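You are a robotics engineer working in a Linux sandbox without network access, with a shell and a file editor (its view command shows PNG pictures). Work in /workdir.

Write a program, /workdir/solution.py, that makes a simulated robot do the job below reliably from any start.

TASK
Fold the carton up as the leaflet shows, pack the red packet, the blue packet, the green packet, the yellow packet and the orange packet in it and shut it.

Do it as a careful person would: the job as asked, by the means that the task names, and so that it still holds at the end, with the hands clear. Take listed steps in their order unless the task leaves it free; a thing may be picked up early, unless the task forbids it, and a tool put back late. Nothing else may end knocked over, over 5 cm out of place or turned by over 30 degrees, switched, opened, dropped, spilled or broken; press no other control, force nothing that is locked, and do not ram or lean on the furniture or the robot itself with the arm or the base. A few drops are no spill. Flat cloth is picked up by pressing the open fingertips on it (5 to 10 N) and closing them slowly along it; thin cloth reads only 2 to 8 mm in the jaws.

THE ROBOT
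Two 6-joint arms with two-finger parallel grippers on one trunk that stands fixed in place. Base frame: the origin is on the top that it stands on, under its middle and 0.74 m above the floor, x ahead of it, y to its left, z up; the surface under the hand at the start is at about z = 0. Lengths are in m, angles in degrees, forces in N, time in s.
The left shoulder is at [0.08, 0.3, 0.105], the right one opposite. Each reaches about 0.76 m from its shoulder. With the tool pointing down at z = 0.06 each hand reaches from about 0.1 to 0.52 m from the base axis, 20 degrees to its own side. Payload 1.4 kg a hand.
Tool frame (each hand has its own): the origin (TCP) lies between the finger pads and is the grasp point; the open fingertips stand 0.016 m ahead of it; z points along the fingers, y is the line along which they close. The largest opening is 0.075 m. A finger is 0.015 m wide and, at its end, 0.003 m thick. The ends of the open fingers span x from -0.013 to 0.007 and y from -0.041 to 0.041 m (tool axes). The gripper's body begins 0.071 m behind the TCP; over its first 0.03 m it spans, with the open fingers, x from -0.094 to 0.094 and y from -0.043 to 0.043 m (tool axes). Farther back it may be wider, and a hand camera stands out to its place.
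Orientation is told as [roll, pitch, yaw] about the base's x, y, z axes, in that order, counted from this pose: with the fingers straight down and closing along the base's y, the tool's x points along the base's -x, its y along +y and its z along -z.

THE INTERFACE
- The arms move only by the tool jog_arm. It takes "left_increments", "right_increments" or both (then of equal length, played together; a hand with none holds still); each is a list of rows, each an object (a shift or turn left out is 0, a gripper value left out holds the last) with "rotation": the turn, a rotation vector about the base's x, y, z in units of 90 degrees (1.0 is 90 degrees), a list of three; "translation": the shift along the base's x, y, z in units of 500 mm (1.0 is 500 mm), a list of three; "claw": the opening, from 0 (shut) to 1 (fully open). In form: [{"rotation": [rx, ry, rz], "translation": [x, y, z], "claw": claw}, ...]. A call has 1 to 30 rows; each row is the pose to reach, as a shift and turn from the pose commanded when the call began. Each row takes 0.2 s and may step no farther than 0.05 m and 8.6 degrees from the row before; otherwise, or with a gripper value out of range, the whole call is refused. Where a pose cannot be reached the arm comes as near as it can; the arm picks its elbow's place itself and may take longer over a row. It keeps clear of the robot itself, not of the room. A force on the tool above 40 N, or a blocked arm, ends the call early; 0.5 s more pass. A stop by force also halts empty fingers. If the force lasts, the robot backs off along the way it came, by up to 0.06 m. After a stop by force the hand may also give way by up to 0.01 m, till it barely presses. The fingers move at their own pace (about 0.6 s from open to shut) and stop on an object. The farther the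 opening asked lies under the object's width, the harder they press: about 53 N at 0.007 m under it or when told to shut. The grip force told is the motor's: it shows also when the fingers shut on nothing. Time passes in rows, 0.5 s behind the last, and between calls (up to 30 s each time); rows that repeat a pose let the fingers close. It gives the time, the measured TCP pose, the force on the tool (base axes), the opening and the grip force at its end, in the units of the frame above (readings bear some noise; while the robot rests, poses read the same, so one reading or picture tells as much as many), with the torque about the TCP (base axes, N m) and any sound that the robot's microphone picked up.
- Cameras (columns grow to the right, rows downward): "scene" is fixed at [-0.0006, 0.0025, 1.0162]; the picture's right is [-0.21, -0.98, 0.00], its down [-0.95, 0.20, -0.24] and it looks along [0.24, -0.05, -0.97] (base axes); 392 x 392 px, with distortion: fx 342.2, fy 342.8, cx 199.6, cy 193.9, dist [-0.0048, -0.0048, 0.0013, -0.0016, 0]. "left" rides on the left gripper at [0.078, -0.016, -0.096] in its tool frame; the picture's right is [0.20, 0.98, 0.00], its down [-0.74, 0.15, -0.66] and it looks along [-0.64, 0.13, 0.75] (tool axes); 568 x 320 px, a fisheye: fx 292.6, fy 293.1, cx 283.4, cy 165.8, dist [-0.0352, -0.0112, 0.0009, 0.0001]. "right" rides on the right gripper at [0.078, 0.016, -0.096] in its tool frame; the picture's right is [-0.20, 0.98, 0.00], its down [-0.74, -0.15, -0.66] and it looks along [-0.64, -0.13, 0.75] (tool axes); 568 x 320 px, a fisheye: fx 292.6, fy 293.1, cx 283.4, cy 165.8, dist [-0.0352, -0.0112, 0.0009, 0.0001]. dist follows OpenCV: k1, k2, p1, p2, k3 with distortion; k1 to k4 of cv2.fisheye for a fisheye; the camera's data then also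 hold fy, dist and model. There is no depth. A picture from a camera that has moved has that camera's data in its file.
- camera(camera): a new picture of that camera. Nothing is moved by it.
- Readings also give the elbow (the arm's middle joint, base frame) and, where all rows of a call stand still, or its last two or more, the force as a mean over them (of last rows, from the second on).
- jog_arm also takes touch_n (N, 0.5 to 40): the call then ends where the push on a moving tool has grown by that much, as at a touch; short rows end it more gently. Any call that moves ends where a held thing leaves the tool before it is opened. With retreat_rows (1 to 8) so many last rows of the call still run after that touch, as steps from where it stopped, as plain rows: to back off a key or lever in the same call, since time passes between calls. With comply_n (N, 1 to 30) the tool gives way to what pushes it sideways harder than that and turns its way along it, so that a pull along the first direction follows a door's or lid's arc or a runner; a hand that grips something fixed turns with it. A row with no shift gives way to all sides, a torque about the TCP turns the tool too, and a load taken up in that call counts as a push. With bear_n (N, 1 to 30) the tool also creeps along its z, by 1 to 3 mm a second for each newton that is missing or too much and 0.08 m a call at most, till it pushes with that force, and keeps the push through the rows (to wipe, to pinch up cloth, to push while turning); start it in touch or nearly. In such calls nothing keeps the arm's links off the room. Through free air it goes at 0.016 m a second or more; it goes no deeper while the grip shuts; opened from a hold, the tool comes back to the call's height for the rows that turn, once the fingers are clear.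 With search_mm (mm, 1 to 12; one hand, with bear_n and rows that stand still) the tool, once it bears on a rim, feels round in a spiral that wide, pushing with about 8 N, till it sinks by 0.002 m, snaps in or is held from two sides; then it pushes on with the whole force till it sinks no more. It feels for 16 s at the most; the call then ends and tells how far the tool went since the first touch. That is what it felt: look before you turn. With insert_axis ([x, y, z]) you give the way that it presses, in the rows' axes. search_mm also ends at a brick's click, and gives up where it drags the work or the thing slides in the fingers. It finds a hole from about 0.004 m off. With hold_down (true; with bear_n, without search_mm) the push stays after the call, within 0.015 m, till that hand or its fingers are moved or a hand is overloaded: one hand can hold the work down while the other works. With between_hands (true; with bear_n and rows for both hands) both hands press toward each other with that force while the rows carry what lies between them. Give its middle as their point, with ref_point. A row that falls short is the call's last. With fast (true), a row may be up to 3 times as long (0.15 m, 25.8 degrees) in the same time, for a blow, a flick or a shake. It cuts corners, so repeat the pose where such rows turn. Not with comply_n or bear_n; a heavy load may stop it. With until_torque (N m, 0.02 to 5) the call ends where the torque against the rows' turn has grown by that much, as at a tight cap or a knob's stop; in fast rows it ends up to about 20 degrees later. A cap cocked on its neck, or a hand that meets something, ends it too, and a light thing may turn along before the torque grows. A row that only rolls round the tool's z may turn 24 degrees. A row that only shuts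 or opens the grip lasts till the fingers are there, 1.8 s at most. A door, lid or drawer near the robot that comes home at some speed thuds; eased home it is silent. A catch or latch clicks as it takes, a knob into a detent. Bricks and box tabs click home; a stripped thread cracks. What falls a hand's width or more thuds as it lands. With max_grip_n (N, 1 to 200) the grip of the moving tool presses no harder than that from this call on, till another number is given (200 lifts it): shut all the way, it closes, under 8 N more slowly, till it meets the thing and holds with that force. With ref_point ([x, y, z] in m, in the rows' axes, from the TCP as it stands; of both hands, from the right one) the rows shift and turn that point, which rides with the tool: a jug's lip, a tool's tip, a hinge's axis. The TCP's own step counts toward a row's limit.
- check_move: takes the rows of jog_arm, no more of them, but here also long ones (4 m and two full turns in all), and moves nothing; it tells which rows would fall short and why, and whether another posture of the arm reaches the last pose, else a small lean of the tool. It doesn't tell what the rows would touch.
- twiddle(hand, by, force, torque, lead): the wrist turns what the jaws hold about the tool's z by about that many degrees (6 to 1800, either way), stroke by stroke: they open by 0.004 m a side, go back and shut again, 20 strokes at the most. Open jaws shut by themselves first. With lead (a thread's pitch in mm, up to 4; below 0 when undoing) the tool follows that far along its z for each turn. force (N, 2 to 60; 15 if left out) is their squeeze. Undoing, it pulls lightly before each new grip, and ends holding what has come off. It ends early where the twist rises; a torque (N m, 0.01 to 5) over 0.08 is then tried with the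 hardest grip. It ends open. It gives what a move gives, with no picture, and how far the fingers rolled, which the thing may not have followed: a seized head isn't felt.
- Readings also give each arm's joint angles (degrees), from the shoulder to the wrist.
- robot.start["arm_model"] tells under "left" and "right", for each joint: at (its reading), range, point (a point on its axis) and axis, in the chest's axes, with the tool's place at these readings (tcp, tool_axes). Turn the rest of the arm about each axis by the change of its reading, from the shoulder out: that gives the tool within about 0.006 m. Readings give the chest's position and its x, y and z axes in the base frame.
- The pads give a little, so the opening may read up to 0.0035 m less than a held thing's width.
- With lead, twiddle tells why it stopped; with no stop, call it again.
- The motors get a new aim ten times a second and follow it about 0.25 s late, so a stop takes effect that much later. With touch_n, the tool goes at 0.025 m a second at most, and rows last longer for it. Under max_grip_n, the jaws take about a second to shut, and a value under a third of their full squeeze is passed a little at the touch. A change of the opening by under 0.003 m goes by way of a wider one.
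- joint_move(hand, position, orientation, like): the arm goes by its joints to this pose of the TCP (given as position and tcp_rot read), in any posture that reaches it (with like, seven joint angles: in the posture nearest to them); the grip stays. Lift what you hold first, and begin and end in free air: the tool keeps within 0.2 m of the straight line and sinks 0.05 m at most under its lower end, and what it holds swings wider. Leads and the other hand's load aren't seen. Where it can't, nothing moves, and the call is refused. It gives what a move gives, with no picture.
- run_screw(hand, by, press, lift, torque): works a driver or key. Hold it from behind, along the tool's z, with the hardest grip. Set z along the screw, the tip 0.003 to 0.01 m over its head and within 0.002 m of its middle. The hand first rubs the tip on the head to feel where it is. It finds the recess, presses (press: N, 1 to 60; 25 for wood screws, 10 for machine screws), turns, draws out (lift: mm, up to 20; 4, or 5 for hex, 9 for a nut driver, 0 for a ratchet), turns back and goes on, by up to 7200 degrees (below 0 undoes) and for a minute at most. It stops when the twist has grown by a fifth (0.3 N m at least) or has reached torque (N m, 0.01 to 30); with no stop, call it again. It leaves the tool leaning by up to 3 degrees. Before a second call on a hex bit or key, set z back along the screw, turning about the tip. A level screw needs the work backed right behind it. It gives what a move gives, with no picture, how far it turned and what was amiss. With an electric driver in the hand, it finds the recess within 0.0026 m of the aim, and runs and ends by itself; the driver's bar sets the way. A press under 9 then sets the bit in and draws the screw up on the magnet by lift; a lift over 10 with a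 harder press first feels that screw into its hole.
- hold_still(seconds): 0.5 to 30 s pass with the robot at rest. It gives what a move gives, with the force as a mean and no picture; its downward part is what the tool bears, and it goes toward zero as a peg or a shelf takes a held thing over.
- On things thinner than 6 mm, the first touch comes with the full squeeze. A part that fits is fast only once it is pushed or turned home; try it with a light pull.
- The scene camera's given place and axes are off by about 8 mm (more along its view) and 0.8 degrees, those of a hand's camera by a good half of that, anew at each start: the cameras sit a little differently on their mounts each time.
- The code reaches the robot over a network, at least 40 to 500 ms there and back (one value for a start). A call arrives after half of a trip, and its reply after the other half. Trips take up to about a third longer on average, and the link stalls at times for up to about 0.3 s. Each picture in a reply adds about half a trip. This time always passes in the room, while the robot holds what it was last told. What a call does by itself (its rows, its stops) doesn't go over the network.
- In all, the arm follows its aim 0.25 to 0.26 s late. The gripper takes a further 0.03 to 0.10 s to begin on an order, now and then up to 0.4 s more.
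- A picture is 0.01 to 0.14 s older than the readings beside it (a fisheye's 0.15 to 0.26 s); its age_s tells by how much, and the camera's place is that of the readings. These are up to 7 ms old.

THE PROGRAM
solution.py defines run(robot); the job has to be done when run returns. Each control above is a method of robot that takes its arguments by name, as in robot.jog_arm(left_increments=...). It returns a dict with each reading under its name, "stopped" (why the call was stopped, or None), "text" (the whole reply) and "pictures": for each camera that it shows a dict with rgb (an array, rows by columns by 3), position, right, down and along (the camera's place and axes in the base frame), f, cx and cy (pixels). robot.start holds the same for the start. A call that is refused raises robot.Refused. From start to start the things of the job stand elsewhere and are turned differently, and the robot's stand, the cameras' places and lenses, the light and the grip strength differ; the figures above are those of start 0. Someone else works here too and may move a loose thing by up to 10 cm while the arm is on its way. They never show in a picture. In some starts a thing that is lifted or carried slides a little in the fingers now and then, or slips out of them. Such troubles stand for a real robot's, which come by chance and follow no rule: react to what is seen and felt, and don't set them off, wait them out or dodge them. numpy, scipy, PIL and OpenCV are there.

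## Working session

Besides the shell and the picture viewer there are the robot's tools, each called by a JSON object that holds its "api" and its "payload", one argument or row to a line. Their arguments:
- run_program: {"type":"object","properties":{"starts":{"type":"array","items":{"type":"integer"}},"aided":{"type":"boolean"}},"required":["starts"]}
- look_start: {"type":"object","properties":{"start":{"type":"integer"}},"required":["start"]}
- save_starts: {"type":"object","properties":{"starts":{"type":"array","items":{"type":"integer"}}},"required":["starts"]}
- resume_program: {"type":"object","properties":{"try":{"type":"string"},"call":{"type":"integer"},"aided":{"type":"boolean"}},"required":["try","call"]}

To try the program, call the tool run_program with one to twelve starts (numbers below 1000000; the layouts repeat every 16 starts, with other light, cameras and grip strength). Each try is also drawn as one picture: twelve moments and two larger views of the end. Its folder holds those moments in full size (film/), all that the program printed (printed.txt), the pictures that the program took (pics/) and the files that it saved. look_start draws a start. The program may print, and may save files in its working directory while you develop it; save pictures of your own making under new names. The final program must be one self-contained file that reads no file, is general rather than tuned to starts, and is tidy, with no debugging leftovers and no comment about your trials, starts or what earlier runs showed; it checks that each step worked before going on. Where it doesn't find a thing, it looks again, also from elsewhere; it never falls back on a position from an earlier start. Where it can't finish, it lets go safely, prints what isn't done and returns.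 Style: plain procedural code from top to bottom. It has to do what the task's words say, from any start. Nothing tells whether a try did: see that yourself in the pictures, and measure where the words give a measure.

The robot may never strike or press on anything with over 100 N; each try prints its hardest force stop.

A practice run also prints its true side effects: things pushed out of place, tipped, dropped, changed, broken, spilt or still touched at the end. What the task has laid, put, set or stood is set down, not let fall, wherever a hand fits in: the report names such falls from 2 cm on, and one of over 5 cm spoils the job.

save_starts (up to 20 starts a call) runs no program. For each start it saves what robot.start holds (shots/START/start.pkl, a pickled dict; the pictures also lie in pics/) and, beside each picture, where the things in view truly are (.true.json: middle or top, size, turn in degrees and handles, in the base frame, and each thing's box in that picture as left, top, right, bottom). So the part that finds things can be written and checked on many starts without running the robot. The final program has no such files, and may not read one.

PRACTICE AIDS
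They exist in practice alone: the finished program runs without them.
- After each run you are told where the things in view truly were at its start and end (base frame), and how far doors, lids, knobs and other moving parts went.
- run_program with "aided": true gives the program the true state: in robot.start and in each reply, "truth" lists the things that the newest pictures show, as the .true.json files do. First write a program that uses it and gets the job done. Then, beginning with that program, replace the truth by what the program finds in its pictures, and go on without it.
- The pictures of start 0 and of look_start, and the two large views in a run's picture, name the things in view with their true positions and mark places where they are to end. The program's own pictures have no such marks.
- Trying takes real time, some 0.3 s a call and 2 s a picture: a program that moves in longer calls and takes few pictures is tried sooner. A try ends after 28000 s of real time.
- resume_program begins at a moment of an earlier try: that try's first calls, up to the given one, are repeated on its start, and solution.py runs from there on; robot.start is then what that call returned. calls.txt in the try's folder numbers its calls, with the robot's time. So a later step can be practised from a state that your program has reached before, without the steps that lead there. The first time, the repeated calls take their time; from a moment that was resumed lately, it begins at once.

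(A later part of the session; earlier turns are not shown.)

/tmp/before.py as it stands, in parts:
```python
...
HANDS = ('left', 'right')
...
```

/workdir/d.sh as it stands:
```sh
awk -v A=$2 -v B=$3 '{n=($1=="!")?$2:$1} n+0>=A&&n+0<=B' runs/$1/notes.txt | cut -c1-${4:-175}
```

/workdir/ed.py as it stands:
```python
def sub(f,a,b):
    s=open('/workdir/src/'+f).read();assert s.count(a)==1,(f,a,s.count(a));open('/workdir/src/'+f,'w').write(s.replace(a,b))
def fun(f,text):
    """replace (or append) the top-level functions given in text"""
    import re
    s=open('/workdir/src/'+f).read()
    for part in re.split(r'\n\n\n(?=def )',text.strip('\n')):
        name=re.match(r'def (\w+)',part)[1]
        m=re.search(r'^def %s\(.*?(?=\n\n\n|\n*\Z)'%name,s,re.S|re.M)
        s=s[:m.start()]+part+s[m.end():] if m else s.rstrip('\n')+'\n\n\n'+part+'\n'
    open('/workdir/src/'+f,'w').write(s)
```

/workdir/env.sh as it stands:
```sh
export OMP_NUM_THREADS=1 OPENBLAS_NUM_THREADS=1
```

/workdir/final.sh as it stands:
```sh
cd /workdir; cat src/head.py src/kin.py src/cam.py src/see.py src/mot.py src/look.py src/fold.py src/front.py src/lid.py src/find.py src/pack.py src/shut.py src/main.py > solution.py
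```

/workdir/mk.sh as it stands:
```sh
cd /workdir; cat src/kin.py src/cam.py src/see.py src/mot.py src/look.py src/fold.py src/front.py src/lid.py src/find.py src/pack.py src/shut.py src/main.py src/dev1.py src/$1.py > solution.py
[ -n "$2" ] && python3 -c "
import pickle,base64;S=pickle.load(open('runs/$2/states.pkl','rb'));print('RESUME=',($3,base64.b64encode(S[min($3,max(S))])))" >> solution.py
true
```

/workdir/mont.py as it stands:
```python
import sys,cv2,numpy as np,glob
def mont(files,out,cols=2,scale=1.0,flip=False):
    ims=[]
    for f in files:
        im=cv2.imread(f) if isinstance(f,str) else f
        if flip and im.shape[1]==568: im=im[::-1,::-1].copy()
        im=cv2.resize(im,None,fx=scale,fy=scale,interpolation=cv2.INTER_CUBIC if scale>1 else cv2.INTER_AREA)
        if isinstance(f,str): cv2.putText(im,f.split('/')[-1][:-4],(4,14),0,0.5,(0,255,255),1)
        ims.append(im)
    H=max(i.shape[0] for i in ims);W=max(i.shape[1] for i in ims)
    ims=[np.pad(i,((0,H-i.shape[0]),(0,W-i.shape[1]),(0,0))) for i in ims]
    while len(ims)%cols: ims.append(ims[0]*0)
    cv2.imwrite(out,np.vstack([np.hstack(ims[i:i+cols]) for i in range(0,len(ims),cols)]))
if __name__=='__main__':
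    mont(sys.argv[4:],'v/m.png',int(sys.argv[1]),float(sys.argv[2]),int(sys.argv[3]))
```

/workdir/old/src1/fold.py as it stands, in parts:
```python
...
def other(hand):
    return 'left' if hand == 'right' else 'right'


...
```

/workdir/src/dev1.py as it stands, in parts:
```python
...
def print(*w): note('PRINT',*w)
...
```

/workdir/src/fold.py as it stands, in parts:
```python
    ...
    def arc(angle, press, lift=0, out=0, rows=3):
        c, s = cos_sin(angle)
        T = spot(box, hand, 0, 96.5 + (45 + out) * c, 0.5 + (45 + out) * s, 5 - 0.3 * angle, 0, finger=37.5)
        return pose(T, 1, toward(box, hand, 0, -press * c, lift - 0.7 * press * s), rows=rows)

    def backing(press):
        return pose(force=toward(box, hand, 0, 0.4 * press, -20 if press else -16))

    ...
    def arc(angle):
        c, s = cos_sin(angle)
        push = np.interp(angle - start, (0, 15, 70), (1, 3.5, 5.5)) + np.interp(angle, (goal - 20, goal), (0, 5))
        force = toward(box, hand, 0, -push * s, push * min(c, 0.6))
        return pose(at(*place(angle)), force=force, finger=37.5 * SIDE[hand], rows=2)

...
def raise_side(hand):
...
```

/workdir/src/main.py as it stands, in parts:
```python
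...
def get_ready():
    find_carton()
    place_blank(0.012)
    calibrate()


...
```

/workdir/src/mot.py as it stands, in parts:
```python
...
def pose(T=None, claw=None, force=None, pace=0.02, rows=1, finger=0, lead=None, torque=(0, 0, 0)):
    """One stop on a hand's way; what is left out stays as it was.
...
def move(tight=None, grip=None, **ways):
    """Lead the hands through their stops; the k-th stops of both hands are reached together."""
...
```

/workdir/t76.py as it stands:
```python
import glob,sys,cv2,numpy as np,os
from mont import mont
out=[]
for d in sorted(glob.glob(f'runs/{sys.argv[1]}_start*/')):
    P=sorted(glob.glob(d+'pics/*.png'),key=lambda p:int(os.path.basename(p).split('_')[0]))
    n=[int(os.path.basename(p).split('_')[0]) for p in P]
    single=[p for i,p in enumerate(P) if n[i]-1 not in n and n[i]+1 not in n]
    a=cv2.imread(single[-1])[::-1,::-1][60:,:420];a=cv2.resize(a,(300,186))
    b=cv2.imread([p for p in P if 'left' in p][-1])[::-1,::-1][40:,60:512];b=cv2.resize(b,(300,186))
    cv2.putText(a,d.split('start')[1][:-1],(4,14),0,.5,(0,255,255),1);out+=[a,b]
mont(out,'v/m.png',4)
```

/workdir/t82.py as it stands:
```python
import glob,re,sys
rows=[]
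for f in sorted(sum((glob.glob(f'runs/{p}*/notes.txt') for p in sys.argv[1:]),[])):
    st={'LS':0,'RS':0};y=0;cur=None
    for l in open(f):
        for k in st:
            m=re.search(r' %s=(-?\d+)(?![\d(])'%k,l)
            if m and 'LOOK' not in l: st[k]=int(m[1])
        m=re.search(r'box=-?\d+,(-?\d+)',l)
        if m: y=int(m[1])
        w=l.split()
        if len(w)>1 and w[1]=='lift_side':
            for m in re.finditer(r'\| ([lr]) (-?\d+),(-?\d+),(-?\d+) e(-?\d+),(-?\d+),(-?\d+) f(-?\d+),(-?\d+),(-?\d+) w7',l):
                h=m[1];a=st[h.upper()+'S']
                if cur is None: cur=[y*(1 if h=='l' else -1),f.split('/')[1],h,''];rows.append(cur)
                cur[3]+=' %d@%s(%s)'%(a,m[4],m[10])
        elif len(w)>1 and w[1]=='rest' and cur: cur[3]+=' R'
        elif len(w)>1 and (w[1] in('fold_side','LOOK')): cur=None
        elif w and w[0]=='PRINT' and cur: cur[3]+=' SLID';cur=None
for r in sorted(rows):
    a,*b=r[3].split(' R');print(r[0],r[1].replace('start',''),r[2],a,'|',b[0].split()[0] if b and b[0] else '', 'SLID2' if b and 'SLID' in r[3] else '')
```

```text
truly, at the start (base frame, m): carton middle [0.154, 0.001, 0.002], turned -99.0 degrees; red packet middle [0.332, 0.318, 0.019], turned -132.0 degrees; carton inside top [0.156, 0.001, 0.003], turned -99.0 degrees; blue packet middle [0.332, 0.399, 0.018], turned -132.0 degrees; green packet middle [0.251, 0.392, 0.019], turned -132.0 degrees; yellow packet middle [0.356, -0.241, 0.018], turned -30.0 degrees; orange packet middle [0.35, -0.33, 0.018], turned -30.0 degrees; right order board middle [0.353, -0.285, 0.005], turned -120.0 degrees; left order board middle [0.312, 0.377, 0.005], turned 138.0 degrees; carton right lid wing middle [0.31, -0.135, 0.002], turned to 0.0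 degrees (shut 90.0, open 0.0); carton left lid wing middle [0.346, 0.08, 0.002], turned to 0.0 degrees (shut 90.0, open 0.0); carton left back ear middle [0.261, 0.104, 0.002], turned to 0.0 degrees (shut 90.0, open 0.0); carton right back ear middle [0.222, -0.131, 0.002], turned to 0.0 degrees (shut 90.0, open 0.0); carton leaflet middle [0.61, 0.114, 0.133], turned -101.0 degrees; carton lid flap middle [0.404, -0.04, 0.002], turned to 0.0 degrees (shut 90.0, open 0.0); carton lid middle [0.325, -0.027, 0.002], turned to -0.0 degrees (shut 90.0, open 0.0)
truly, at the end (base frame, m): left order board middle [0.312, 0.377, 0.005], turned 138.0 degrees; right order board middle [0.353, -0.285, 0.005], turned -120.0 degrees; carton wall top middle [0.267, 0.086, 0.047], turned to 81.6 degrees (shut 90.0, open 0.0); carton front wall middle [0.266, 0.09, 0.024], turned to 89.4 degrees (shut 90.0, open 0.0); carton inner wall middle [0.267, 0.082, 0.025], turned to 97.4 degrees (shut 90.0, open 0.0); carton back wall middle [0.281, -0.044, 0.024], turned to 87.4 degrees (shut 90.0, open 0.0); carton lid middle [0.275, 0.016, 0.043], turned to 95.6 degrees (shut 90.0, open 0.0); carton left side middle [0.369, 0.034, 0.024], turned to 90.5 degrees (shut 90.0, open 0.0); carton right side middle [0.178, 0.012, 0.024], turned to 89.8 degrees (shut 90.0, open 0.0); carton right lid wing middle [0.184, 0.008, 0.026], turned to 92.2 degrees (shut 90.0, open 0.0); carton leaflet middle [0.61, 0.114, 0.133], turned -101.0 degrees; orange t-shirt middle [0.411, 0.679, 0.035], its own corners (two of the hem, then the upper outer ends) [[0.383, 0.645, 0.006], [0.394, 0.703, 0.005], [0.379, 0.765, 0.005], [0.448, 0.631, 0.005]], the middle of its top edge [0.427, 0.735, 0.026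], 20% lying open; blue washing tub middle [0.4, 0.68, 0.035], turned -90.0 degrees
truly, parts that move: carton right lid wing turns from 90 (shut) to 0 (open) degrees: 0 at the start, 0 to 156.9 on the way, 92.2 at the end; carton left lid wing turns from 90 (shut) to 0 (open) degrees: 0 at the start, 0 to 158.9 on the way, 94 at the end; carton left back ear turns from 90 (shut) to 0 (open) degrees: 0 at the start, -33.7 to 152.1 on the way, 89.4 at the end; carton right back ear turns from 90 (shut) to 0 (open) degrees: 0 at the start, -23.1 to 152.8 on the way, 89.6 at the end; carton lid flap turns from 90 (shut) to 0 (open) degrees: 0 at the start, -19.3 to 114.2 on the way, 84 at the end; carton lid turns from 90 (shut) to 0 (open) degrees: -0 at the start, -0.6 to 95.6 on the way, 95.6 at the end; carton left side turns from 90 (shut) to 0 (open) degrees: 0 at the start, 0 to 148.1 on the way, 90.5 at the end; carton back wall turns from 90 (shut) to 0 (open) degrees: -0 at the start, -1 to 90.6 on the way, 87.4 at the end
The carton is folded, packed and shut.

start 4009: the program ran to its end; ended at 947 s after 379 calls; force stops 0; side effects: none; picture: runs/092_start4009/film.png
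truly, at the start (base frame, m): carton middle [0.186, 0.096, 0.002], turned -120.0 degrees; red packet middle [0.124, 0.522, 0.019], turned 98.0 degrees; blue packet middle [0.187, 0.471, 0.018], turned 98.0 degrees; green packet middle [0.232, 0.538, 0.019], turned 98.0 degrees; yellow packet middle [0.326, -0.287, 0.018], turned 130.0 degrees; orange packet middle [0.361, -0.204, 0.018], turned 130.0 degrees; right order board middle [0.344, -0.246, 0.005], turned 40.0 degrees; carton left back ear middle [0.322, 0.156, 0.002], turned to 0.0 degrees (shut 90.0, open 0.0); carton leaflet middle [0.616, 0.262, 0.133], turned -82.0 degrees; carton left side middle [0.245, 0.2, 0.002], turned to 0.0 degrees (shut 90.0, open 0.0); carton left lid wing middle [0.393, 0.104, 0.002], turned to 0.0 degrees (shut 90.0, open 0.0); carton left front ear middle [0.165, 0.245, 0.002], turned to -0.0 degrees (shut 90.0, open 0.0); carton right lid wing middle [0.286, -0.085, 0.002], turned to 0.0 degrees (shut 90.0, open 0.0); carton lid flap middle [0.406, -0.028, 0.002], turned to 0.0 degrees (shut 90.0, open 0.0); carton back wall middle [0.264, 0.052, 0.002], turned to -0.0 degrees (shut 90.0, open 0.0); carton lid middle [0.337, 0.011, 0.002], turned to -0.0 degrees (shut 90.0, open 0.0)
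truly, at the end (base frame, m): right order board middle [0.347, -0.252, 0.005], turned 39.0 degrees; carton wall top middle [0.267, 0.086, 0.047], turned to 80.9 degrees (shut 90.0, open 0.0); carton front wall middle [0.267, 0.089, 0.024], turned to 89.4 degrees (shut 90.0, open 0.0); carton inner wall middle [0.267, 0.082, 0.026], turned to 98.1 degrees (shut 90.0, open 0.0); left order board middle [0.182, 0.501, 0.005], turned 8.0 degrees; carton back wall middle [0.281, -0.045, 0.024], turned to 87.4 degrees (shut 90.0, open 0.0); carton lid middle [0.275, 0.016, 0.043], turned to 95.7 degrees (shut 90.0, open 0.0); carton left side middle [0.37, 0.033, 0.024], turned to 90.3 degrees (shut 90.0, open 0.0); carton right side middle [0.178, 0.012, 0.024], turned to 89.8 degrees (shut 90.0, open 0.0); carton right lid wing middle [0.184, 0.008, 0.026], turned to 93.0 degrees (shut 90.0, open 0.0); carton leaflet middle [0.616, 0.262, 0.133], turned -82.0 degrees
truly, parts that move: carton left back ear turns from 90 (shut) to 0 (open) degrees: 0 at the start, -30.2 to 152.1 on the way, 89.4 at the end; carton left side turns from 90 (shut) to 0 (open) degrees: 0 at the start, 0 to 147.3 on the way, 90.3 at the end; carton left lid wing turns from 90 (shut) to 0 (open) degrees: 0 at the start, 0 to 158.9 on the way, 94.1 at the end; carton left front ear turns from 90 (shut) to 0 (open) degrees: -0 at the start, -30.3 to 153.4 on the way, 89.6 at the end; carton right lid wing turns from 90 (shut) to 0 (open) degrees: 0 at the start, 0 to 158.1 on the way, 93 at the end; carton lid flap turns from 90 (shut) to 0 (open) degrees: 0 at the start, -19.9 to 114.2 on the way, 83.9 at the end; carton back wall turns from 90 (shut) to 0 (open) degrees: -0 at the start,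 -1 to 90.6 on the way, 87.4 at the end; carton lid turns from 90 (shut) to 0 (open) degrees: -0 at the start, -0.8 to 95.7 on the way, 95.7 at the end
The carton is folded, packed and shut.

start 4010: the program ran to its end; ended at 961 s after 336 calls; force stops 0; side effects: none; picture: runs/092_start4010/film.png
truly, at the start (base frame, m): carton middle [0.19, 0.017, 0.002], turned -77.0 degrees; red packet middle [0.299, 0.302, 0.019], turned -140.0 degrees; carton inside top [0.192, 0.017, 0.003], turned -77.0 degrees; blue packet middle [0.31, 0.382, 0.018], turned -140.0 degrees; green packet middle [0.229, 0.386, 0.019], turned -140.0 degrees; yellow packet middle [0.305, -0.281, 0.018], turned 91.0 degrees; orange packet middle [0.384, -0.239, 0.018], turned 91.0 degrees; right order board middle [0.345, -0.26, 0.005], turned 1.0 degrees; left order board middle [0.287, 0.363, 0.005], turned 130.0 degrees; carton left lid wing middle [0.338, 0.161, 0.002], turned to 0.0 degrees (shut 90.0, open 0.0); carton left back ear middle [0.251, 0.152, 0.002], turned to 0.0 degrees (shut 90.0, open 0.0); carton leaflet middle [0.594, 0.134, 0.133], turned -74.0 degrees; carton lid flap middle [0.437, 0.072, 0.002], turned to 0.0 degrees (shut 90.0, open 0.0); carton right back ear middle [0.303, -0.08, 0.002], turned to 0.0 degrees (shut 90.0, open 0.0); carton lid middle [0.359, 0.054, 0.002], turned to -0.0 degrees (shut 90.0, open 0.0); carton right lid wing middle [0.386, -0.051, 0.002], turned to 0.0 degrees (shut 90.0, open 0.0)
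truly, at the end (base frame, m): left order board middle [0.287, 0.363, 0.005], turned 130.0 degrees; right order board middle [0.345, -0.26, 0.005], turned 1.0 degrees; carton wall top middle [0.267, 0.084, 0.047], turned to 82.5 degrees (shut 90.0, open 0.0); carton front wall middle [0.266, 0.087, 0.024], turned to 89.4 degrees (shut 90.0, open 0.0); carton inner wall middle [0.267, 0.08, 0.025], turned to 96.6 degrees (shut 90.0, open 0.0); carton back wall middle [0.282, -0.046, 0.024], turned to 87.4 degrees (shut 90.0, open 0.0); carton lid middle [0.275, 0.014, 0.043], turned to 95.6 degrees (shut 90.0, open 0.0); carton left side middle [0.37, 0.032, 0.024], turned to 90.5 degrees (shut 90.0, open 0.0); carton right side middle [0.178, 0.009, 0.024], turned to 89.8 degrees (shut 90.0, open 0.0); carton right lid wing middle [0.184, 0.005, 0.026], turned to 92.5 degrees (shut 90.0, open 0.0); carton leaflet middle [0.594, 0.134, 0.133], turned -74.0 degrees; orange t-shirt middle [0.411, 0.679, 0.035], its own corners (two of the hem, then the upper outer ends) [[0.383, 0.645, 0.006], [0.394, 0.703, 0.005], [0.379, 0.765, 0.005], [0.448, 0.631, 0.005]], the middle of its top edge [0.427, 0.735, 0.026], 20% lying open; blue washing tub middle [0.4, 0.68, 0.035], turned -90.0 degrees
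truly, parts that move: carton left lid wing turns from 90 (shut) to 0 (open) degrees: 0 at the start, 0 to 158.4 on the way, 93.9 at the end; carton left back ear turns from 90 (shut) to 0 (open) degrees: 0 at the start, -35.5 to 150.2 on the way, 89.4 at the end; carton lid flap turns from 90 (shut) to 0 (open) degrees: 0 at the start, -17.5 to 113.5 on the way, 83.9 at the end; carton right back ear turns from 90 (shut) to 0 (open) degrees: 0 at the start, -31.2 to 152.8 on the way, 89.6 at the end; carton lid turns from 90 (shut) to 0 (open) degrees: -0 at the start, -0.8 to 95.6 on the way, 95.6 at the end; carton right lid wing turns from 90 (shut) to 0 (open) degrees: 0 at the start, 0 to 156.5 on the way, 92.5 at the end; carton left side turns from 90 (shut) to 0 (open) degrees: 0 at the start, 0 to 148.5 on the way, 90.5 at the end; carton back wall turns from 90 (shut) to 0 (open) degrees: -0 at the start, -0.9 to 90.6 on the way, 87.4 at the end
The carton is folded, packed and shut.

start 4011: the program ran to its end; ended at 877 s after 352 calls; force stops 0; side effects: none; picture: runs/092_start4011/film.png
truly, at the start (base frame, m): carton middle [0.194, -0.05, 0.002], turned -86.0 degrees; red packet middle [0.275, 0.243, 0.019], turned 123.0 degrees; blue packet middle [0.354, 0.223, 0.018], turned 123.0 degrees; green packet middle [0.367, 0.304, 0.019], turned 123.0 degrees; yellow packet middle [0.346, -0.395, 0.018], turned -164.0 degrees; orange packet middle [0.286, -0.329, 0.018], turned -164.0 degrees; left order board middle [0.338, 0.248, 0.005], turned 33.0 degrees; right order board middle [0.316, -0.362, 0.005], turned 106.0 degrees; carton right lid wing middle [0.376, -0.147, 0.002], turned to 0.0 degrees (shut 90.0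, open 0.0); carton right back ear middle [0.29, -0.163, 0.002], turned to 0.0 degrees (shut 90.0, open 0.0); carton left lid wing middle [0.363, 0.07, 0.002], turned to 0.0 degrees (shut 90.0, open 0.0); carton right side middle [0.201, -0.168, 0.002], turned to 0.0 degrees (shut 90.0, open 0.0); carton left back ear middle [0.275, 0.075, 0.002], turned to 0.0 degrees (shut 90.0, open 0.0); carton leaflet middle [0.64, -0.144, 0.133], turned -87.0 degrees; carton lid middle [0.367, -0.039, 0.002], turned to -0.0 degrees (shut 90.0, open 0.0); carton lid flap middle [0.446, -0.034, 0.002], turned to 0.0 degrees (shut 90.0, open 0.0)
truly, at the end (base frame, m): left order board middle [0.339, 0.249, 0.005], turned 34.0 degrees; right order board middle [0.316, -0.362, 0.005], turned 106.0 degrees; carton wall top middle [0.266, 0.085, 0.047], turned to 82.2 degrees (shut 90.0, open 0.0); carton front wall middle [0.265, 0.088, 0.024], turned to 89.4 degrees (shut 90.0, open 0.0); carton inner wall middle [0.266, 0.081, 0.025], turned to 96.8 degrees (shut 90.0, open 0.0); carton back wall middle [0.283, -0.046, 0.024], turned to 87.4 degrees (shut 90.0, open 0.0); carton lid middle [0.275, 0.015, 0.043], turned to 95.6 degrees (shut 90.0, open 0.0); carton left side middle [0.369, 0.034, 0.024], turned to 90.4 degrees (shut 90.0, open 0.0); carton right side middle [0.178, 0.009, 0.024], turned to 89.7 degrees (shut 90.0, open 0.0); carton right lid wing middle [0.184, 0.005, 0.026], turned to 92.4 degrees (shut 90.0, open 0.0); orange t-shirt middle [0.411, 0.579, 0.035], its own corners (two of the hem, then the upper outer ends) [[0.383, 0.545, 0.006], [0.394, 0.603, 0.005], [0.379, 0.665, 0.005], [0.448, 0.531, 0.005]], the middle of its top edge [0.427, 0.635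, 0.026], 20% lying open; blue washing tub middle [0.4, 0.58, 0.035], turned -90.0 degrees; dish cloth middle [0.116, 0.594, 0.0], its own corners [[-0.011, 0.724, 0.001], [-0.016, 0.475, 0.001], [0.237, 0.468, 0.001], [0.241, 0.717, 0.001]], 100% lying open; carton leaflet middle [0.64, -0.144, 0.133], turned -87.0 degrees
truly, parts that move: carton right lid wing turns from 90 (shut) to 0 (open) degrees: 0 at the start, 0 to 156.5 on the way, 92.4 at the end; carton right back ear turns from 90 (shut) to 0 (open) degrees: 0 at the start, -35.1 to 153.3 on the way, 89.6 at the end; carton left lid wing turns from 90 (shut) to 0 (open) degrees: 0 at the start, 0 to 158.9 on the way, 94.1 at the end; carton right side turns from 90 (shut) to 0 (open) degrees: 0 at the start, 0 to 148.4 on the way, 89.7 at the end; carton left back ear turns from 90 (shut) to 0 (open) degrees: 0 at the start, -27.9 to 154.1 on the way, 89.5 at the end; carton lid turns from 90 (shut) to 0 (open) degrees: -0 at the start, -1 to 95.6 on the way, 95.6 at the end; carton lid flap turns from 90 (shut) to 0 (open) degrees: 0 at the start, -17.7 to 112.7 on the way, 84 at the end; carton left side turns from 90 (shut) to 0 (open) degrees: 0 at the start, 0 to 146.6 on the way, 90.4 at the end
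raising the right side wall: the finger slid off the edge
The carton is folded, packed and shut.
```

```bash
cd /workdir && . ./env.sh && python3 t76.py 092
```

```text
(no output)
```

View /workdir/v/m.png

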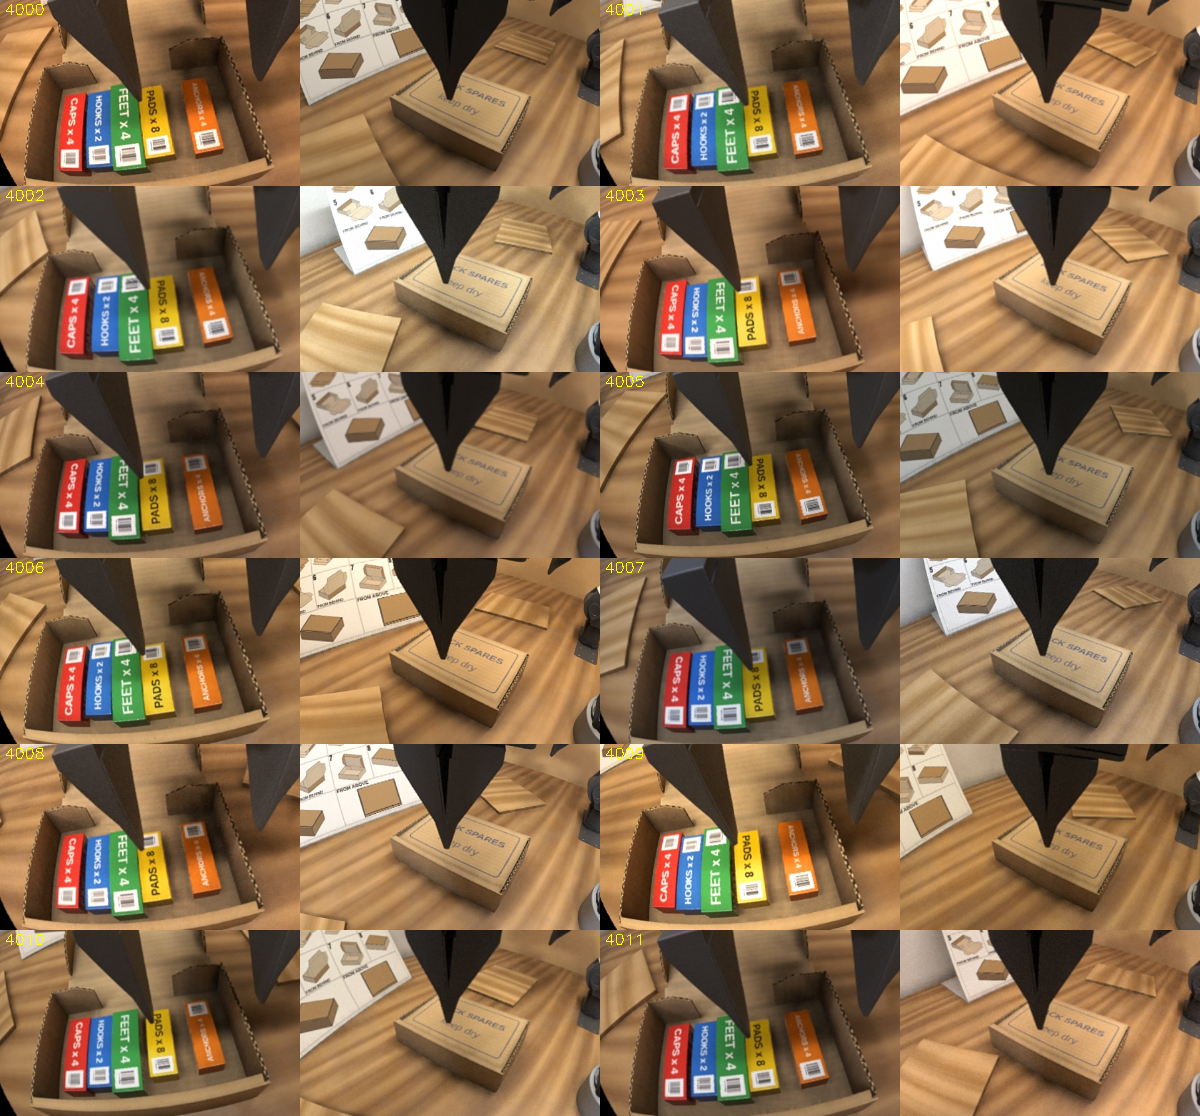

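```bash
cd /workdir && for s in 4000 4001 4003; do echo == $s; grep -n -B4 -A2 -i 'force' runs/092_start$s/calls.txt | cut -c1-200 | head -20; done; ls runs/092_start4000; sed -n 40,60p runs/092_start4000/calls.txt | cut -c1-220; sh d.sh 091_start3008 58 85
```

```text
== 4000
== 4001
== 4003
calls.txt
film
film.png
pics
printed.txt
solution.py
40 97.7 s jog_arm
41 100.3 s jog_arm
42 101.0 s joint_move
43 101.8 s joint_move
44 104.2 s jog_arm
45 106.7 s jog_arm
46 110.1 s jog_arm
47 110.2 s camera
48 110.3 s camera
49 121.8 s jog_arm
50 126.2 s jog_arm
51 128.8 s hold_still
52 131.4 s jog_arm
53 134.0 s jog_arm
54 140.7 s jog_arm
55 143.2 s jog_arm
56 144.4 s jog_arm
57 145.6 s jog_arm
58 146.7 s jog_arm
59 147.9 s jog_arm
60 149.1 s jog_arm
58 lift_side LS=80 | l -1,45,2 e-1,4,-3 f-1,-3,13 w0/36 | r -2,-117,4 e-3,-5,0 f1,-3,13 w75/0
59 lift_side box=181,-21,2,-2,0 LB=-24 RS=6 | l -3,43,1 e-2,3,-4 f-2,5,17 w0/36 | r 29,-13,33 e28,81,6 f-1,-3,0 w75/0
60 let_go box=182,-20,2,-2,0 LF=-22 LS=78 | l -1,38,83 e3,-4,-2 f2,1,-4 w15/0
61 let_go | r 29,-9,87 e1,4,2 f-1,-1,-2 w75/0
64 LOOK r 0.70 181,-21,-2 err -1,-1,0 RS=6(+0) RF=0(+0) RB=0(+0) 5s
65 lift_side | l -5,46,0 e-4,4,-5 f-1,3,15 w0/41 | r -4,-116,3 e-4,-5,-1 f2,-1,12 w75/0
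67 lift_side RS=41 | l -4,46,0 e-4,5,-5 f-1,4,18 w0/40 | r -2,-90,22 e-2,5,-3 f-2,-11,0 w75/0
68 lift_side RS=43 | r -2,-89,23 e-1,5,-3 f-2,-12,0 w75/0
69 lift_side RS=48 | r -2,-87,25 e-2,5,-2 f-2,-11,1 w75/0
70 lift_side RS=51 | r -2,-85,26 e-1,6,-2 f-1,-11,2 w75/0
71 lift_side RS=54 | r -2,-83,27 e-2,6,-2 f-1,-10,1 w75/0
72 lift_side RS=56 | r -2,-82,27 e-2,5,-3 f-3,-9,2 w75/0
73 lift_side RS=58 | r -2,-81,27 e-2,4,-3 f-3,-9,2 w75/0
74 rest RS=59
75 lift_side RS=31 | l -3,46,1 e-2,5,-4 f-1,0,16 w0/41 | r 0,-114,24 e0,-1,0 f2,4,0 w75/0
76 fold_side | r -2,-108,29 e-2,0,0 f0,-3,1 w75/0
77 fold_side RS=101 | r 2,-63,63 e2,4,1 f-1,-6,-3 w75/0
78 fold_side box=182,-20,1,-2,0 RB=-18 RF=-18 RS=144 | r 1,-41,47 e2,-3,1 f0,-9,15 w75/0
79 rest RB=-33 RF=-33 RS=148
80 fold_side box=182,-20,2,-2,0 RB=-14 RF=-14 RS=85 | l 3,40,72 e3,-2,7 f1,1,-2 w0/40 | r -1,-59,88 e-1,0,0 f-1,2,-1 w75/0
83 LOOK r 0.73 182,-21,-2 err 0,-1,0 RS=87(+2) RF=-11(+3) RB=-15(+0) 5s
84 fold_ear | l 97,110,23 e-1,2,0 f-1,1,2 w45/0 | r -3,-48,2 e-3,-5,-3 f1,0,12 w0/39
```

```bash
cd /workdir && . ./env.sh && diff old/src_084/fold.py src/fold.py | sed -n 1,200p | grep -n -A30 'def lift_side' | head -70; python3 t82.py 079 081 086 087 088 | grep -c . ; python3 t82.py 079 081 086 087 088 | grep -B0 SLID; python3 t82.py 088; ls runs | tail -32 | head -8; grep -h 'slid off' runs/08[245]*/printed.txt | wc -l
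```

```text
27:< def lift_side(hand, goal, press, lift, height):
28----
29:> def lift_side(hand, goal, lag, press, lift, height, rows):
30-65c66
31-<     rise = [arc(angle, press, min(lift, angle / 5)) for angle in range(0, goal, 4)]
32----
33->     rise = [arc(angle, press, min(lift, angle / 5), rows=rows) for angle in range(0, goal + lag, 4)]
34-67c68
35-<     for angle in range(goal, goal + 20, 3):
36----
37->     for angle in range(goal + lag, 62, 3):
38-116c117
39-<             lift_side(hand, 24, 19, 2.5, 0.0155)
40----
41->             lift_side(hand, goal=28, lag=18, press=19, lift=2.5, height=0.0155, rows=1)
42-118c119
43-<             lift_side(hand, 42, 12, 3, 0.027)
44----
45->             lift_side(hand, goal=42, lag=0, press=12, lift=3, height=0.027, rows=3)
46-124c125
47-< def fold_ear(hand, name):
48----
49-> def fold_ear(hand, name, aside):
50-126c127
51-<     place_blank(aside=0.015 if name == 'right front ear' else 0.027)
52----
53->     place_blank(0.012 + aside / 3, aside)
54-144a146
55->     """At a front ear the hand comes near its own shoulder, so the blank has to lie nearer the middle."""
56-146,147c148,150
57-<         for name in (hand + ' back ear', hand + ' front ear'):
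58-<             attempt('folding the ' + name, lambda: fold_ear(hand, name), lambda: bent(hand, 78, name))
59----
60
-40 088_2007 l  0@4(13) 8@10(-2) 12@12(-1) 14@12(-2) 15@12(-2) 0@41(0) SLID |  
--
-36 088_2007 l  0@4(12) 10@11(-1) 12@12(-2) 12@11(-2) 14@12(-2) 0@44(1) SLID |  
-40 088_2007 l  0@4(13) 8@10(-2) 12@12(-1) 14@12(-2) 15@12(-2) 0@41(0) SLID |  
-36 088_2007 l  0@4(12) 10@11(-1) 12@12(-2) 12@11(-2) 14@12(-2) 0@44(1) SLID |  
-30 088_2009 r  0@4(13) 10@10(-2) 12@12(-2) 13@11(-2) 15@12(-2) 16@12(-2) 20@14(0) 22@14(0) 23@15(-1) | 10@16(0) 
-26 088_2007 l  1@4(14) 12@12(-2) 14@12(-2) 15@12(-3) 18@13(-1) 18@13(-2) 20@13(-1) 26@17(1) | 11@16(0) 
-21 088_2019 r  0@3(12) 10@10(-3) 12@10(-3) 15@12(-2) 19@14(-1) 20@14(0) 22@15(0) 27@18(0) | 12@16(1) 
-10 088_604 l  0@3(12) 13@11(-3) 16@12(-2) 18@13(-1) 20@14(-2) 22@15(0) 26@17(1) | 12@16(0) 
11 088_604 r  0@4(12) 13@12(-2) 16@14(-2) 17@14(-2) 20@15(1) 24@17(0) | 10@16(-1) 
24 088_2019 l  0@3(12) 15@13(-3) 19@15(-1) 20@15(0) 23@16(0) | 9@15(1) 
29 088_2007 r  0@4(11) 12@11(-2) 15@12(-2) 18@14(-2) 21@15(-1) 23@16(1) | 10@16(0) 
32 088_2009 l  0@3(11) 13@11(-2) 17@13(-2) 20@14(-1) 22@15(0) 26@17(0) | 12@16(1) 
086_start2009
087_start2009
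088_start2007
088_start2009
088_start2019
088_start604
089_start2007
090_start2007
8
```

```bash
cd /workdir && cat src/e34.py src/e36.py; sh d.sh 088_start2007 46 75; cat runs/089*/notes.txt runs/090*/notes.txt | cut -c1-150 | head -50
```

```text
_send=send
def send(tracks,*a,**k):
    try: _send(tracks,*a,**k)
    except Trouble:
        for h,t in tracks.items():
            q=t[-1][0];note('   CMD',h,I(np.degrees(q)),'read',I(np.degrees(arms[h]['read'])),I(1000*(forward(h,q)-forward(h,arms[h]['read']))[:3,3]))
        raise
    for h,t in tracks.items():
        if arms[h]['force'][2]<-12:
            q=t[-1][0];note('   cmd',h,I(np.degrees(q)),'off',I(np.degrees(q-arms[h]['read'])),I(1000*(forward(h,q)-forward(h,arms[h]['read']))[:3,3]),'%.0f mm %.1f deg'%tuple(np.array(apart(forward(h,q),forward(h,arms[h]['read'])))*(1000,1)))
def main():
    get_ready()
    for h in HANDS: raise_side(h)
    fold_ears()
def lift2(hand, goal, press, lift, height, follow=0.3, rows=3, step=3):
    box, start = carton(), bend(hand + ' side')
    def arc(angle, press, lift=0, out=0, rows=3):
        c, s = cos_sin(angle)
        T = spot(box, hand, 0, 96.5 + (45 + out) * c, 0.5 + (45 + out) * s, 5 - follow * angle, 0, finger=37.5)
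        return pose(T, 1, toward(box, hand, 0, -press * c, lift - 0.7 * press * s), rows=rows)
    def backing(press):
        return pose(force=toward(box, hand, 0, 0.4 * press, -20 if press else -16))
    beside = arc(0, 0, out=8)['aim']
    holder = backing(0) if arms[other(hand)]['force'].any() else hold_down(box, other(hand), 0, 42, 38)
    move(**{other(hand): holder, hand: [above(beside, 0.06, 1), above(beside, 0.014), arc(0, 0, -6, 6, 4), pose()]})
    rise = [arc(angle, press, min(lift, angle / 5),rows=rows) for angle in range(0, goal, 4)]
    move(**{other(hand): backing(press), hand: [arc(0, press, -6, rows=5), pose(), *rise]})
    for angle in range(goal, 45, step):
        if astray(hand) > 0.045:
            raise Trouble('the finger slid off the edge')
        if tip(hand)[2] < height:
            move(**{hand: arc(angle, press, lift, rows=2)})
    for k in range(8):
        _rest(1);say('r',[hand])
        if astray(hand) > 0.045: break
def main():
    lift2('left',48,19,2.5,0.0155,rows=1)
46 lift_side box=181,-39,2,5,0 LS=10 | l -7,95,11 e-1,-10,-4 f-3,21,-1 w75/0 | r -11,-41,2 e-6,-3,-3 f2,-7,20 w0/44
47 lift_side LS=12 | l -7,95,12 e-1,-9,-6 f-3,20,-2 w75/0
48 lift_side | l -6,94,11 e-1,-8,-7 f-3,21,-2 w75/1
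49 lift_side LS=14 | l -7,94,12 e-1,-8,-9 f-3,19,-2 w75/0
50 lift_side LS=0 | l 21,-4,44 e26,-105,22 f-1,1,1 w75/0
51 let_go | l 20,-7,89 e-1,-3,4 f1,0,-2 w75/0
52 let_go box=181,-40,2,5,0 | r -10,-37,86 e2,3,1 f1,-1,-2 w15/0
55 LOOK l 0.74 177,-39,4 err -4,1,-1 LS=0(+0) LF=0(+0) LB=0(+0) 4s
56 lift_side | l -6,117,4 e-4,5,0 f0,0,13 w75/0 | r -11,-43,3 e-7,-2,-2 f2,3,12 w0/44
57 lift_side box=181,-41,2,5,0 LS=8 | l -3,94,10 e-1,-9,-5 f-3,21,-2 w75/0 | r -11,-42,2 e-7,-3,-3 f0,-8,20 w0/45
58 lift_side box=181,-42,2,5,0 LS=12 | l -3,95,12 e-1,-8,-6 f-3,20,-1 w75/1
59 lift_side LS=14 | l -3,95,12 e-1,-8,-7 f-2,20,-2 w75/1
60 lift_side LS=15 | l -3,94,12 e-1,-7,-8 f-3,19,-2 w75/1
61 lift_side LS=0 | l 23,-1,41 e26,-101,19 f1,2,0 w75/0
62 let_go LS=1 | l 22,-4,91 e-2,-3,6 f1,1,-2 w75/0
63 let_go box=182,-43,2,5,0 | r -10,-36,89 e1,4,4 f1,0,-2 w15/0
66 LOOK l 0.76 179,-42,4 err -3,1,-1 LS=0(-1) LF=0(+0) LB=0(+0) 5s
68 slide_blank box=183,-27,2,2,0 | l 136,76,74 e0,-1,4 f0,1,-2 w0/44 | r 130,-74,71 e-1,1,1 f-1,1,-2 w0/44
71 LOOK l 0.76 180,-26,1 err -3,1,-1 1s
72 lift_side box=183,-26,2,2,0 | l -6,116,4 e-4,6,0 f2,1,14 w74/0 | r -8,-44,3 e-4,-2,-2 f1,4,12 w0/45
73 lift_side box=183,-28,2,2,0 LS=12 | l -4,94,12 e-2,-9,-4 f-2,20,-2 w75/3 | r -8,-43,2 e-4,-3,-3 f-1,-6,20 w0/45
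74 lift_side box=184,-28,2,2,0 LS=14 | l -5,94,12 e-2,-8,-5 f-3,20,-2 w75/3
75 lift_side LS=15 | l -5,94,12 e-2,-8,-7 f-3,20,-3 w75/3
48 lift2 box=181,-36,2,5,0 red=311,195,19,-168,0 blu=358,261,18,-168,0 gre=288,303,19,-168,0 yel=370,-449,18,-115,0 ora=281,-452,18,-115,0 | l -10,116
49 lift2 box=181,-39,2,5,0 LS=16 | l -6,94,13 e-1,-7,-9 f-2,20,-2 w75/1 | r -12,-41,2 e-6,-3,-3 f1,-8,20 w0/44
50 lift2 LS=18 | l -7,94,13 e-1,-6,-10 f-2,19,-2 w75/0
51 lift2 LS=2 | l 20,-2,40 e25,-100,16 f-1,3,0 w75/0
TROUBLE the finger slid off the edge
48 lift2 box=181,-36,2,5,0 red=311,195,19,-168,0 blu=358,261,18,-168,0 gre=288,303,19,-168,0 yel=370,-449,18,-115,0 ora=281,-452,18,-115,0 | l -9,116,
49 lift2 box=181,-39,2,5,0 LS=27 | l -7,92,17 e-1,-4,-9 f-2,18,0 w75/0 | r -12,-41,2 e-6,-3,-3 f2,-6,18 w0/45
50 r LS=28 | l -7,92,18 e-1,-4,-9 f-2,18,0 w75/1
51 r | l -7,92,18 e-1,-4,-9 f-2,18,1 w75/0
52 r | l -7,92,18 e-1,-4,-9 f-3,17,2 w75/0
53 r | l -6,92,18 e-1,-4,-8 f-2,17,1 w75/0
54 r | l -6,91,18 e-1,-4,-8 f-2,17,2 w75/1
55 r LS=29 | l -6,91,18 e-1,-4,-8 f-2,17,1 w75/0
56 r | l -6,91,19 e-1,-4,-8 f-2,17,1 w75/1
57 r | l -6,91,19 e-1,-4,-8 f-1,17,2 w75/0
```

```bash
cd /workdir && . ./env.sh && md5sum solution.py old/solution_092.py && grep -c 'slid off' runs/08[245]*/printed.txt runs/073*/printed.txt | grep -v ':0'; for s in 4001 4003; do grep -B3 -m4 joint_move runs/092_start$s/calls.txt | tr '\n' ';'; echo; done
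cat > solution.py <<'E'
def run(robot):
    s = robot.start
    for k in ('stopped', 'left_position', 'right_position', 'left_ft_force', 'right_ft_force', 'left_tcp_rot', 'right_tcp_rot'):
        print(k, s.get(k))
    print([(t['name'], t.get('centre'), t.get('now')) for t in s.get('truth', []) if t['name'] in ('carton', 'carton left side', 'carton right side')])
E
```

```text
f666b31e07b80a87070a917fc2689727  solution.py
f666b31e07b80a87070a917fc2689727  old/solution_092.py
runs/082_start502/printed.txt:2
runs/082_start507/printed.txt:3
runs/082_start512/printed.txt:1
runs/085_start2013/printed.txt:1
runs/085_start2022/printed.txt:1
runs/073_start222/printed.txt:3
54 126.1 s camera;55 136.0 s jog_arm;56 138.6 s jog_arm;57 139.4 s joint_move;58 140.3 s joint_move;--;82 211.4 s camera;83 221.0 s jog_arm;84 227.2 s jog_arm;85 228.0 s joint_move;86 228.9 s joint_move;
65 150.8 s camera;66 160.2 s jog_arm;67 162.7 s jog_arm;68 163.5 s joint_move;69 164.3 s joint_move;--;143 402.9 s jog_arm;144 404.5 s hold_still;145 406.8 s jog_arm;146 407.6 s joint_move;147 408.4 s joint_move;
```

{"api": "resume_program", "payload": {
  "try": "092_start4000",
  "call": 41,
  "aided": true
}}

```text
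start 4000: the program ran to its end; ended at 100 s after 0 calls; force stops 1, the hardest at 40 N; side effects: spares box is still touched; spares box left side is still touched; picture: runs/093_start4000/film.png
truly, at the start (base frame, m): carton middle [0.17, -0.045, 0.002], turned -119.0 degrees; red packet middle [0.272, 0.208, 0.019], turned 167.0 degrees; carton inside top [0.172, -0.046, 0.003], turned -119.0 degrees; blue packet middle [0.343, 0.248, 0.018], turned 167.0 degrees; green packet middle [0.297, 0.315, 0.019], turned 167.0 degrees; yellow packet middle [0.265, -0.42, 0.018], turned 93.0 degrees; orange packet middle [0.343, -0.375, 0.018], turned 93.0 degrees; left order board middle [0.314, 0.255, 0.005], turned 77.0 degrees; carton lid flap middle [0.391, -0.169, 0.002], turned to 0.0 degrees (shut 90.0, open 0.0); right order board middle [0.304, -0.398, 0.005], turned 3.0 degrees; carton right lid wing middle [0.271, -0.226, 0.002], turned to 0.0 degrees (shut 90.0, open 0.0); carton lid middle [0.322, -0.13, 0.002], turned to -0.0 degrees (shut 90.0, open 0.0); carton back wall middle [0.248, -0.089, 0.002], turned to -0.0 degrees (shut 90.0, open 0.0); carton left lid wing middle [0.377, -0.036, 0.002], turned to 0.0 degrees (shut 90.0, open 0.0); orange t-shirt middle [0.411, 0.579, 0.035], its own corners (two of the hem, then the upper outer ends) [[0.383, 0.545, 0.006], [0.394, 0.603, 0.005], [0.379, 0.665, 0.005], [0.448, 0.531, 0.005]], the middle of its top edge [0.427, 0.635, 0.026], 20% lying open; blue washing tub middle [0.4, 0.58, 0.035], turned -90.0 degrees
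truly, at the end (base frame, m): carton middle [0.186, -0.027, 0.002], turned -90.0 degrees; red packet middle [0.272, 0.208, 0.019], turned 167.0 degrees; carton inside top [0.188, -0.027, 0.003], turned -90.0 degrees; blue packet middle [0.343, 0.248, 0.018], turned 167.0 degrees; green packet middle [0.297, 0.315, 0.019], turned 167.0 degrees; yellow packet middle [0.265, -0.42, 0.018], turned 93.0 degrees; orange packet middle [0.343, -0.375, 0.018], turned 93.0 degrees; carton left side middle [0.187, 0.092, 0.003], turned to 3.7 degrees (shut 90.0, open 0.0); carton right side middle [0.186, -0.146, 0.002], turned to 0.1 degrees (shut 90.0, open 0.0); carton left back ear middle [0.276, 0.091, 0.003], turned to 0.2 degrees (shut 90.0, open 0.0); carton left front ear middle [0.095, 0.093, 0.003], turned to 0.1 degrees (shut 90.0, open 0.0); carton front wall middle [0.097, -0.026, 0.002], turned to 0.1 degrees (shut 90.0, open 0.0); carton back wall middle [0.276, -0.027, 0.002], turned to 0.0 degrees (shut 90.0, open 0.0); carton right back ear middle [0.274, -0.146, 0.002], turned to 0.4 degrees (shut 90.0, open 0.0); carton right front ear middle [0.094, -0.145, 0.002], turned to 0.1 degrees (shut 90.0, open 0.0); carton wall top middle [0.071, -0.026, 0.002], turned to 0.0 degrees (shut 90.0, open 0.0)
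truly, parts that move: carton lid flap turns from 90 (shut) to 0 (open) degrees: 0 at the start, 0 to 0.1 on the way, 0.1 at the end; carton right lid wing turns from 90 (shut) to 0 (open) degrees: 0 at the start, 0 to 0.3 on the way, 0.3 at the end; carton lid turns from 90 (shut) to 0 (open) degrees: -0 at the start, -0 to -0 on the way, 0 at the end; carton back wall turns from 90 (shut) to 0 (open) degrees: -0 at the start, -0 to -0 on the way, 0 at the end; carton left lid wing turns from 90 (shut) to 0 (open) degrees: 0 at the start, 0 to 0.2 on the way, 0.2 at the end; carton left side turns from 90 (shut) to 0 (open) degrees: 0 at the start, 0 to 3.8 on the way, 3.7 at the end; carton left front ear turns from 90 (shut) to 0 (open) degrees: -0 at the start, -0 to 0.1 on the way, 0.1 at the end; carton left back ear turns from 90 (shut) to 0 (open) degrees: 0 at the start, 0 to 0.2 on the way, 0.2 at the end
stopped stopped in row 10 (right hand): the force on the tool passed its limit at 40 N (the readings are from after the stop); the commanded pose is now the measured one
left_position [0.182, 0.0718, 0.0256]
right_position [0.1821, -0.0768, 0.0215]
left_ft_force [1.2, -1.0, 0.7]
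right_ft_force [-1.0, -2.8, 4.4]
left_tcp_rot [-5.9, 2.6, 0.8]
right_tcp_rot [39.2, -6.4, -7.7]
[('carton', [0.186, -0.027, 0.002], None), ('carton left side', [0.187, 0.092, 0.003], 3.8), ('carton right side', [0.186, -0.146, 0.002], 0.1)]
```

```bash
cd /workdir && sh final.sh && md5sum solution.py
```

```text
f666b31e07b80a87070a917fc2689727  solution.py
```

```bash
cd /workdir && . ./env.sh && python3 - <<'E'
from ed import *
sub('fold.py',"""    rise = [arc(angle, press, min(lift, angle / 5), rows=rows) for angle in range(0, goal + lag, 4)]
    move(**{other(hand): backing(press), hand: [arc(0, press, -6, rows=5), pose(), *rise]})
""","""    eased = [arc(0, press, -6, rows=5), pose(), arc(0, press, rows=4), arc(4, press, 0.8), arc(8, press, 1.6, rows=2)]
    rise = [arc(angle, press, lift, rows=rows) for angle in range(12, goal + lag, 4)]
    move(**{other(hand): backing(press), hand: eased + rise})
""")
E
cat > src/e37.py <<'E'
def main():
    get_ready()
    for h in HANDS: raise_side(h)
E
sh mk.sh e37
```

```text
(no output)
```

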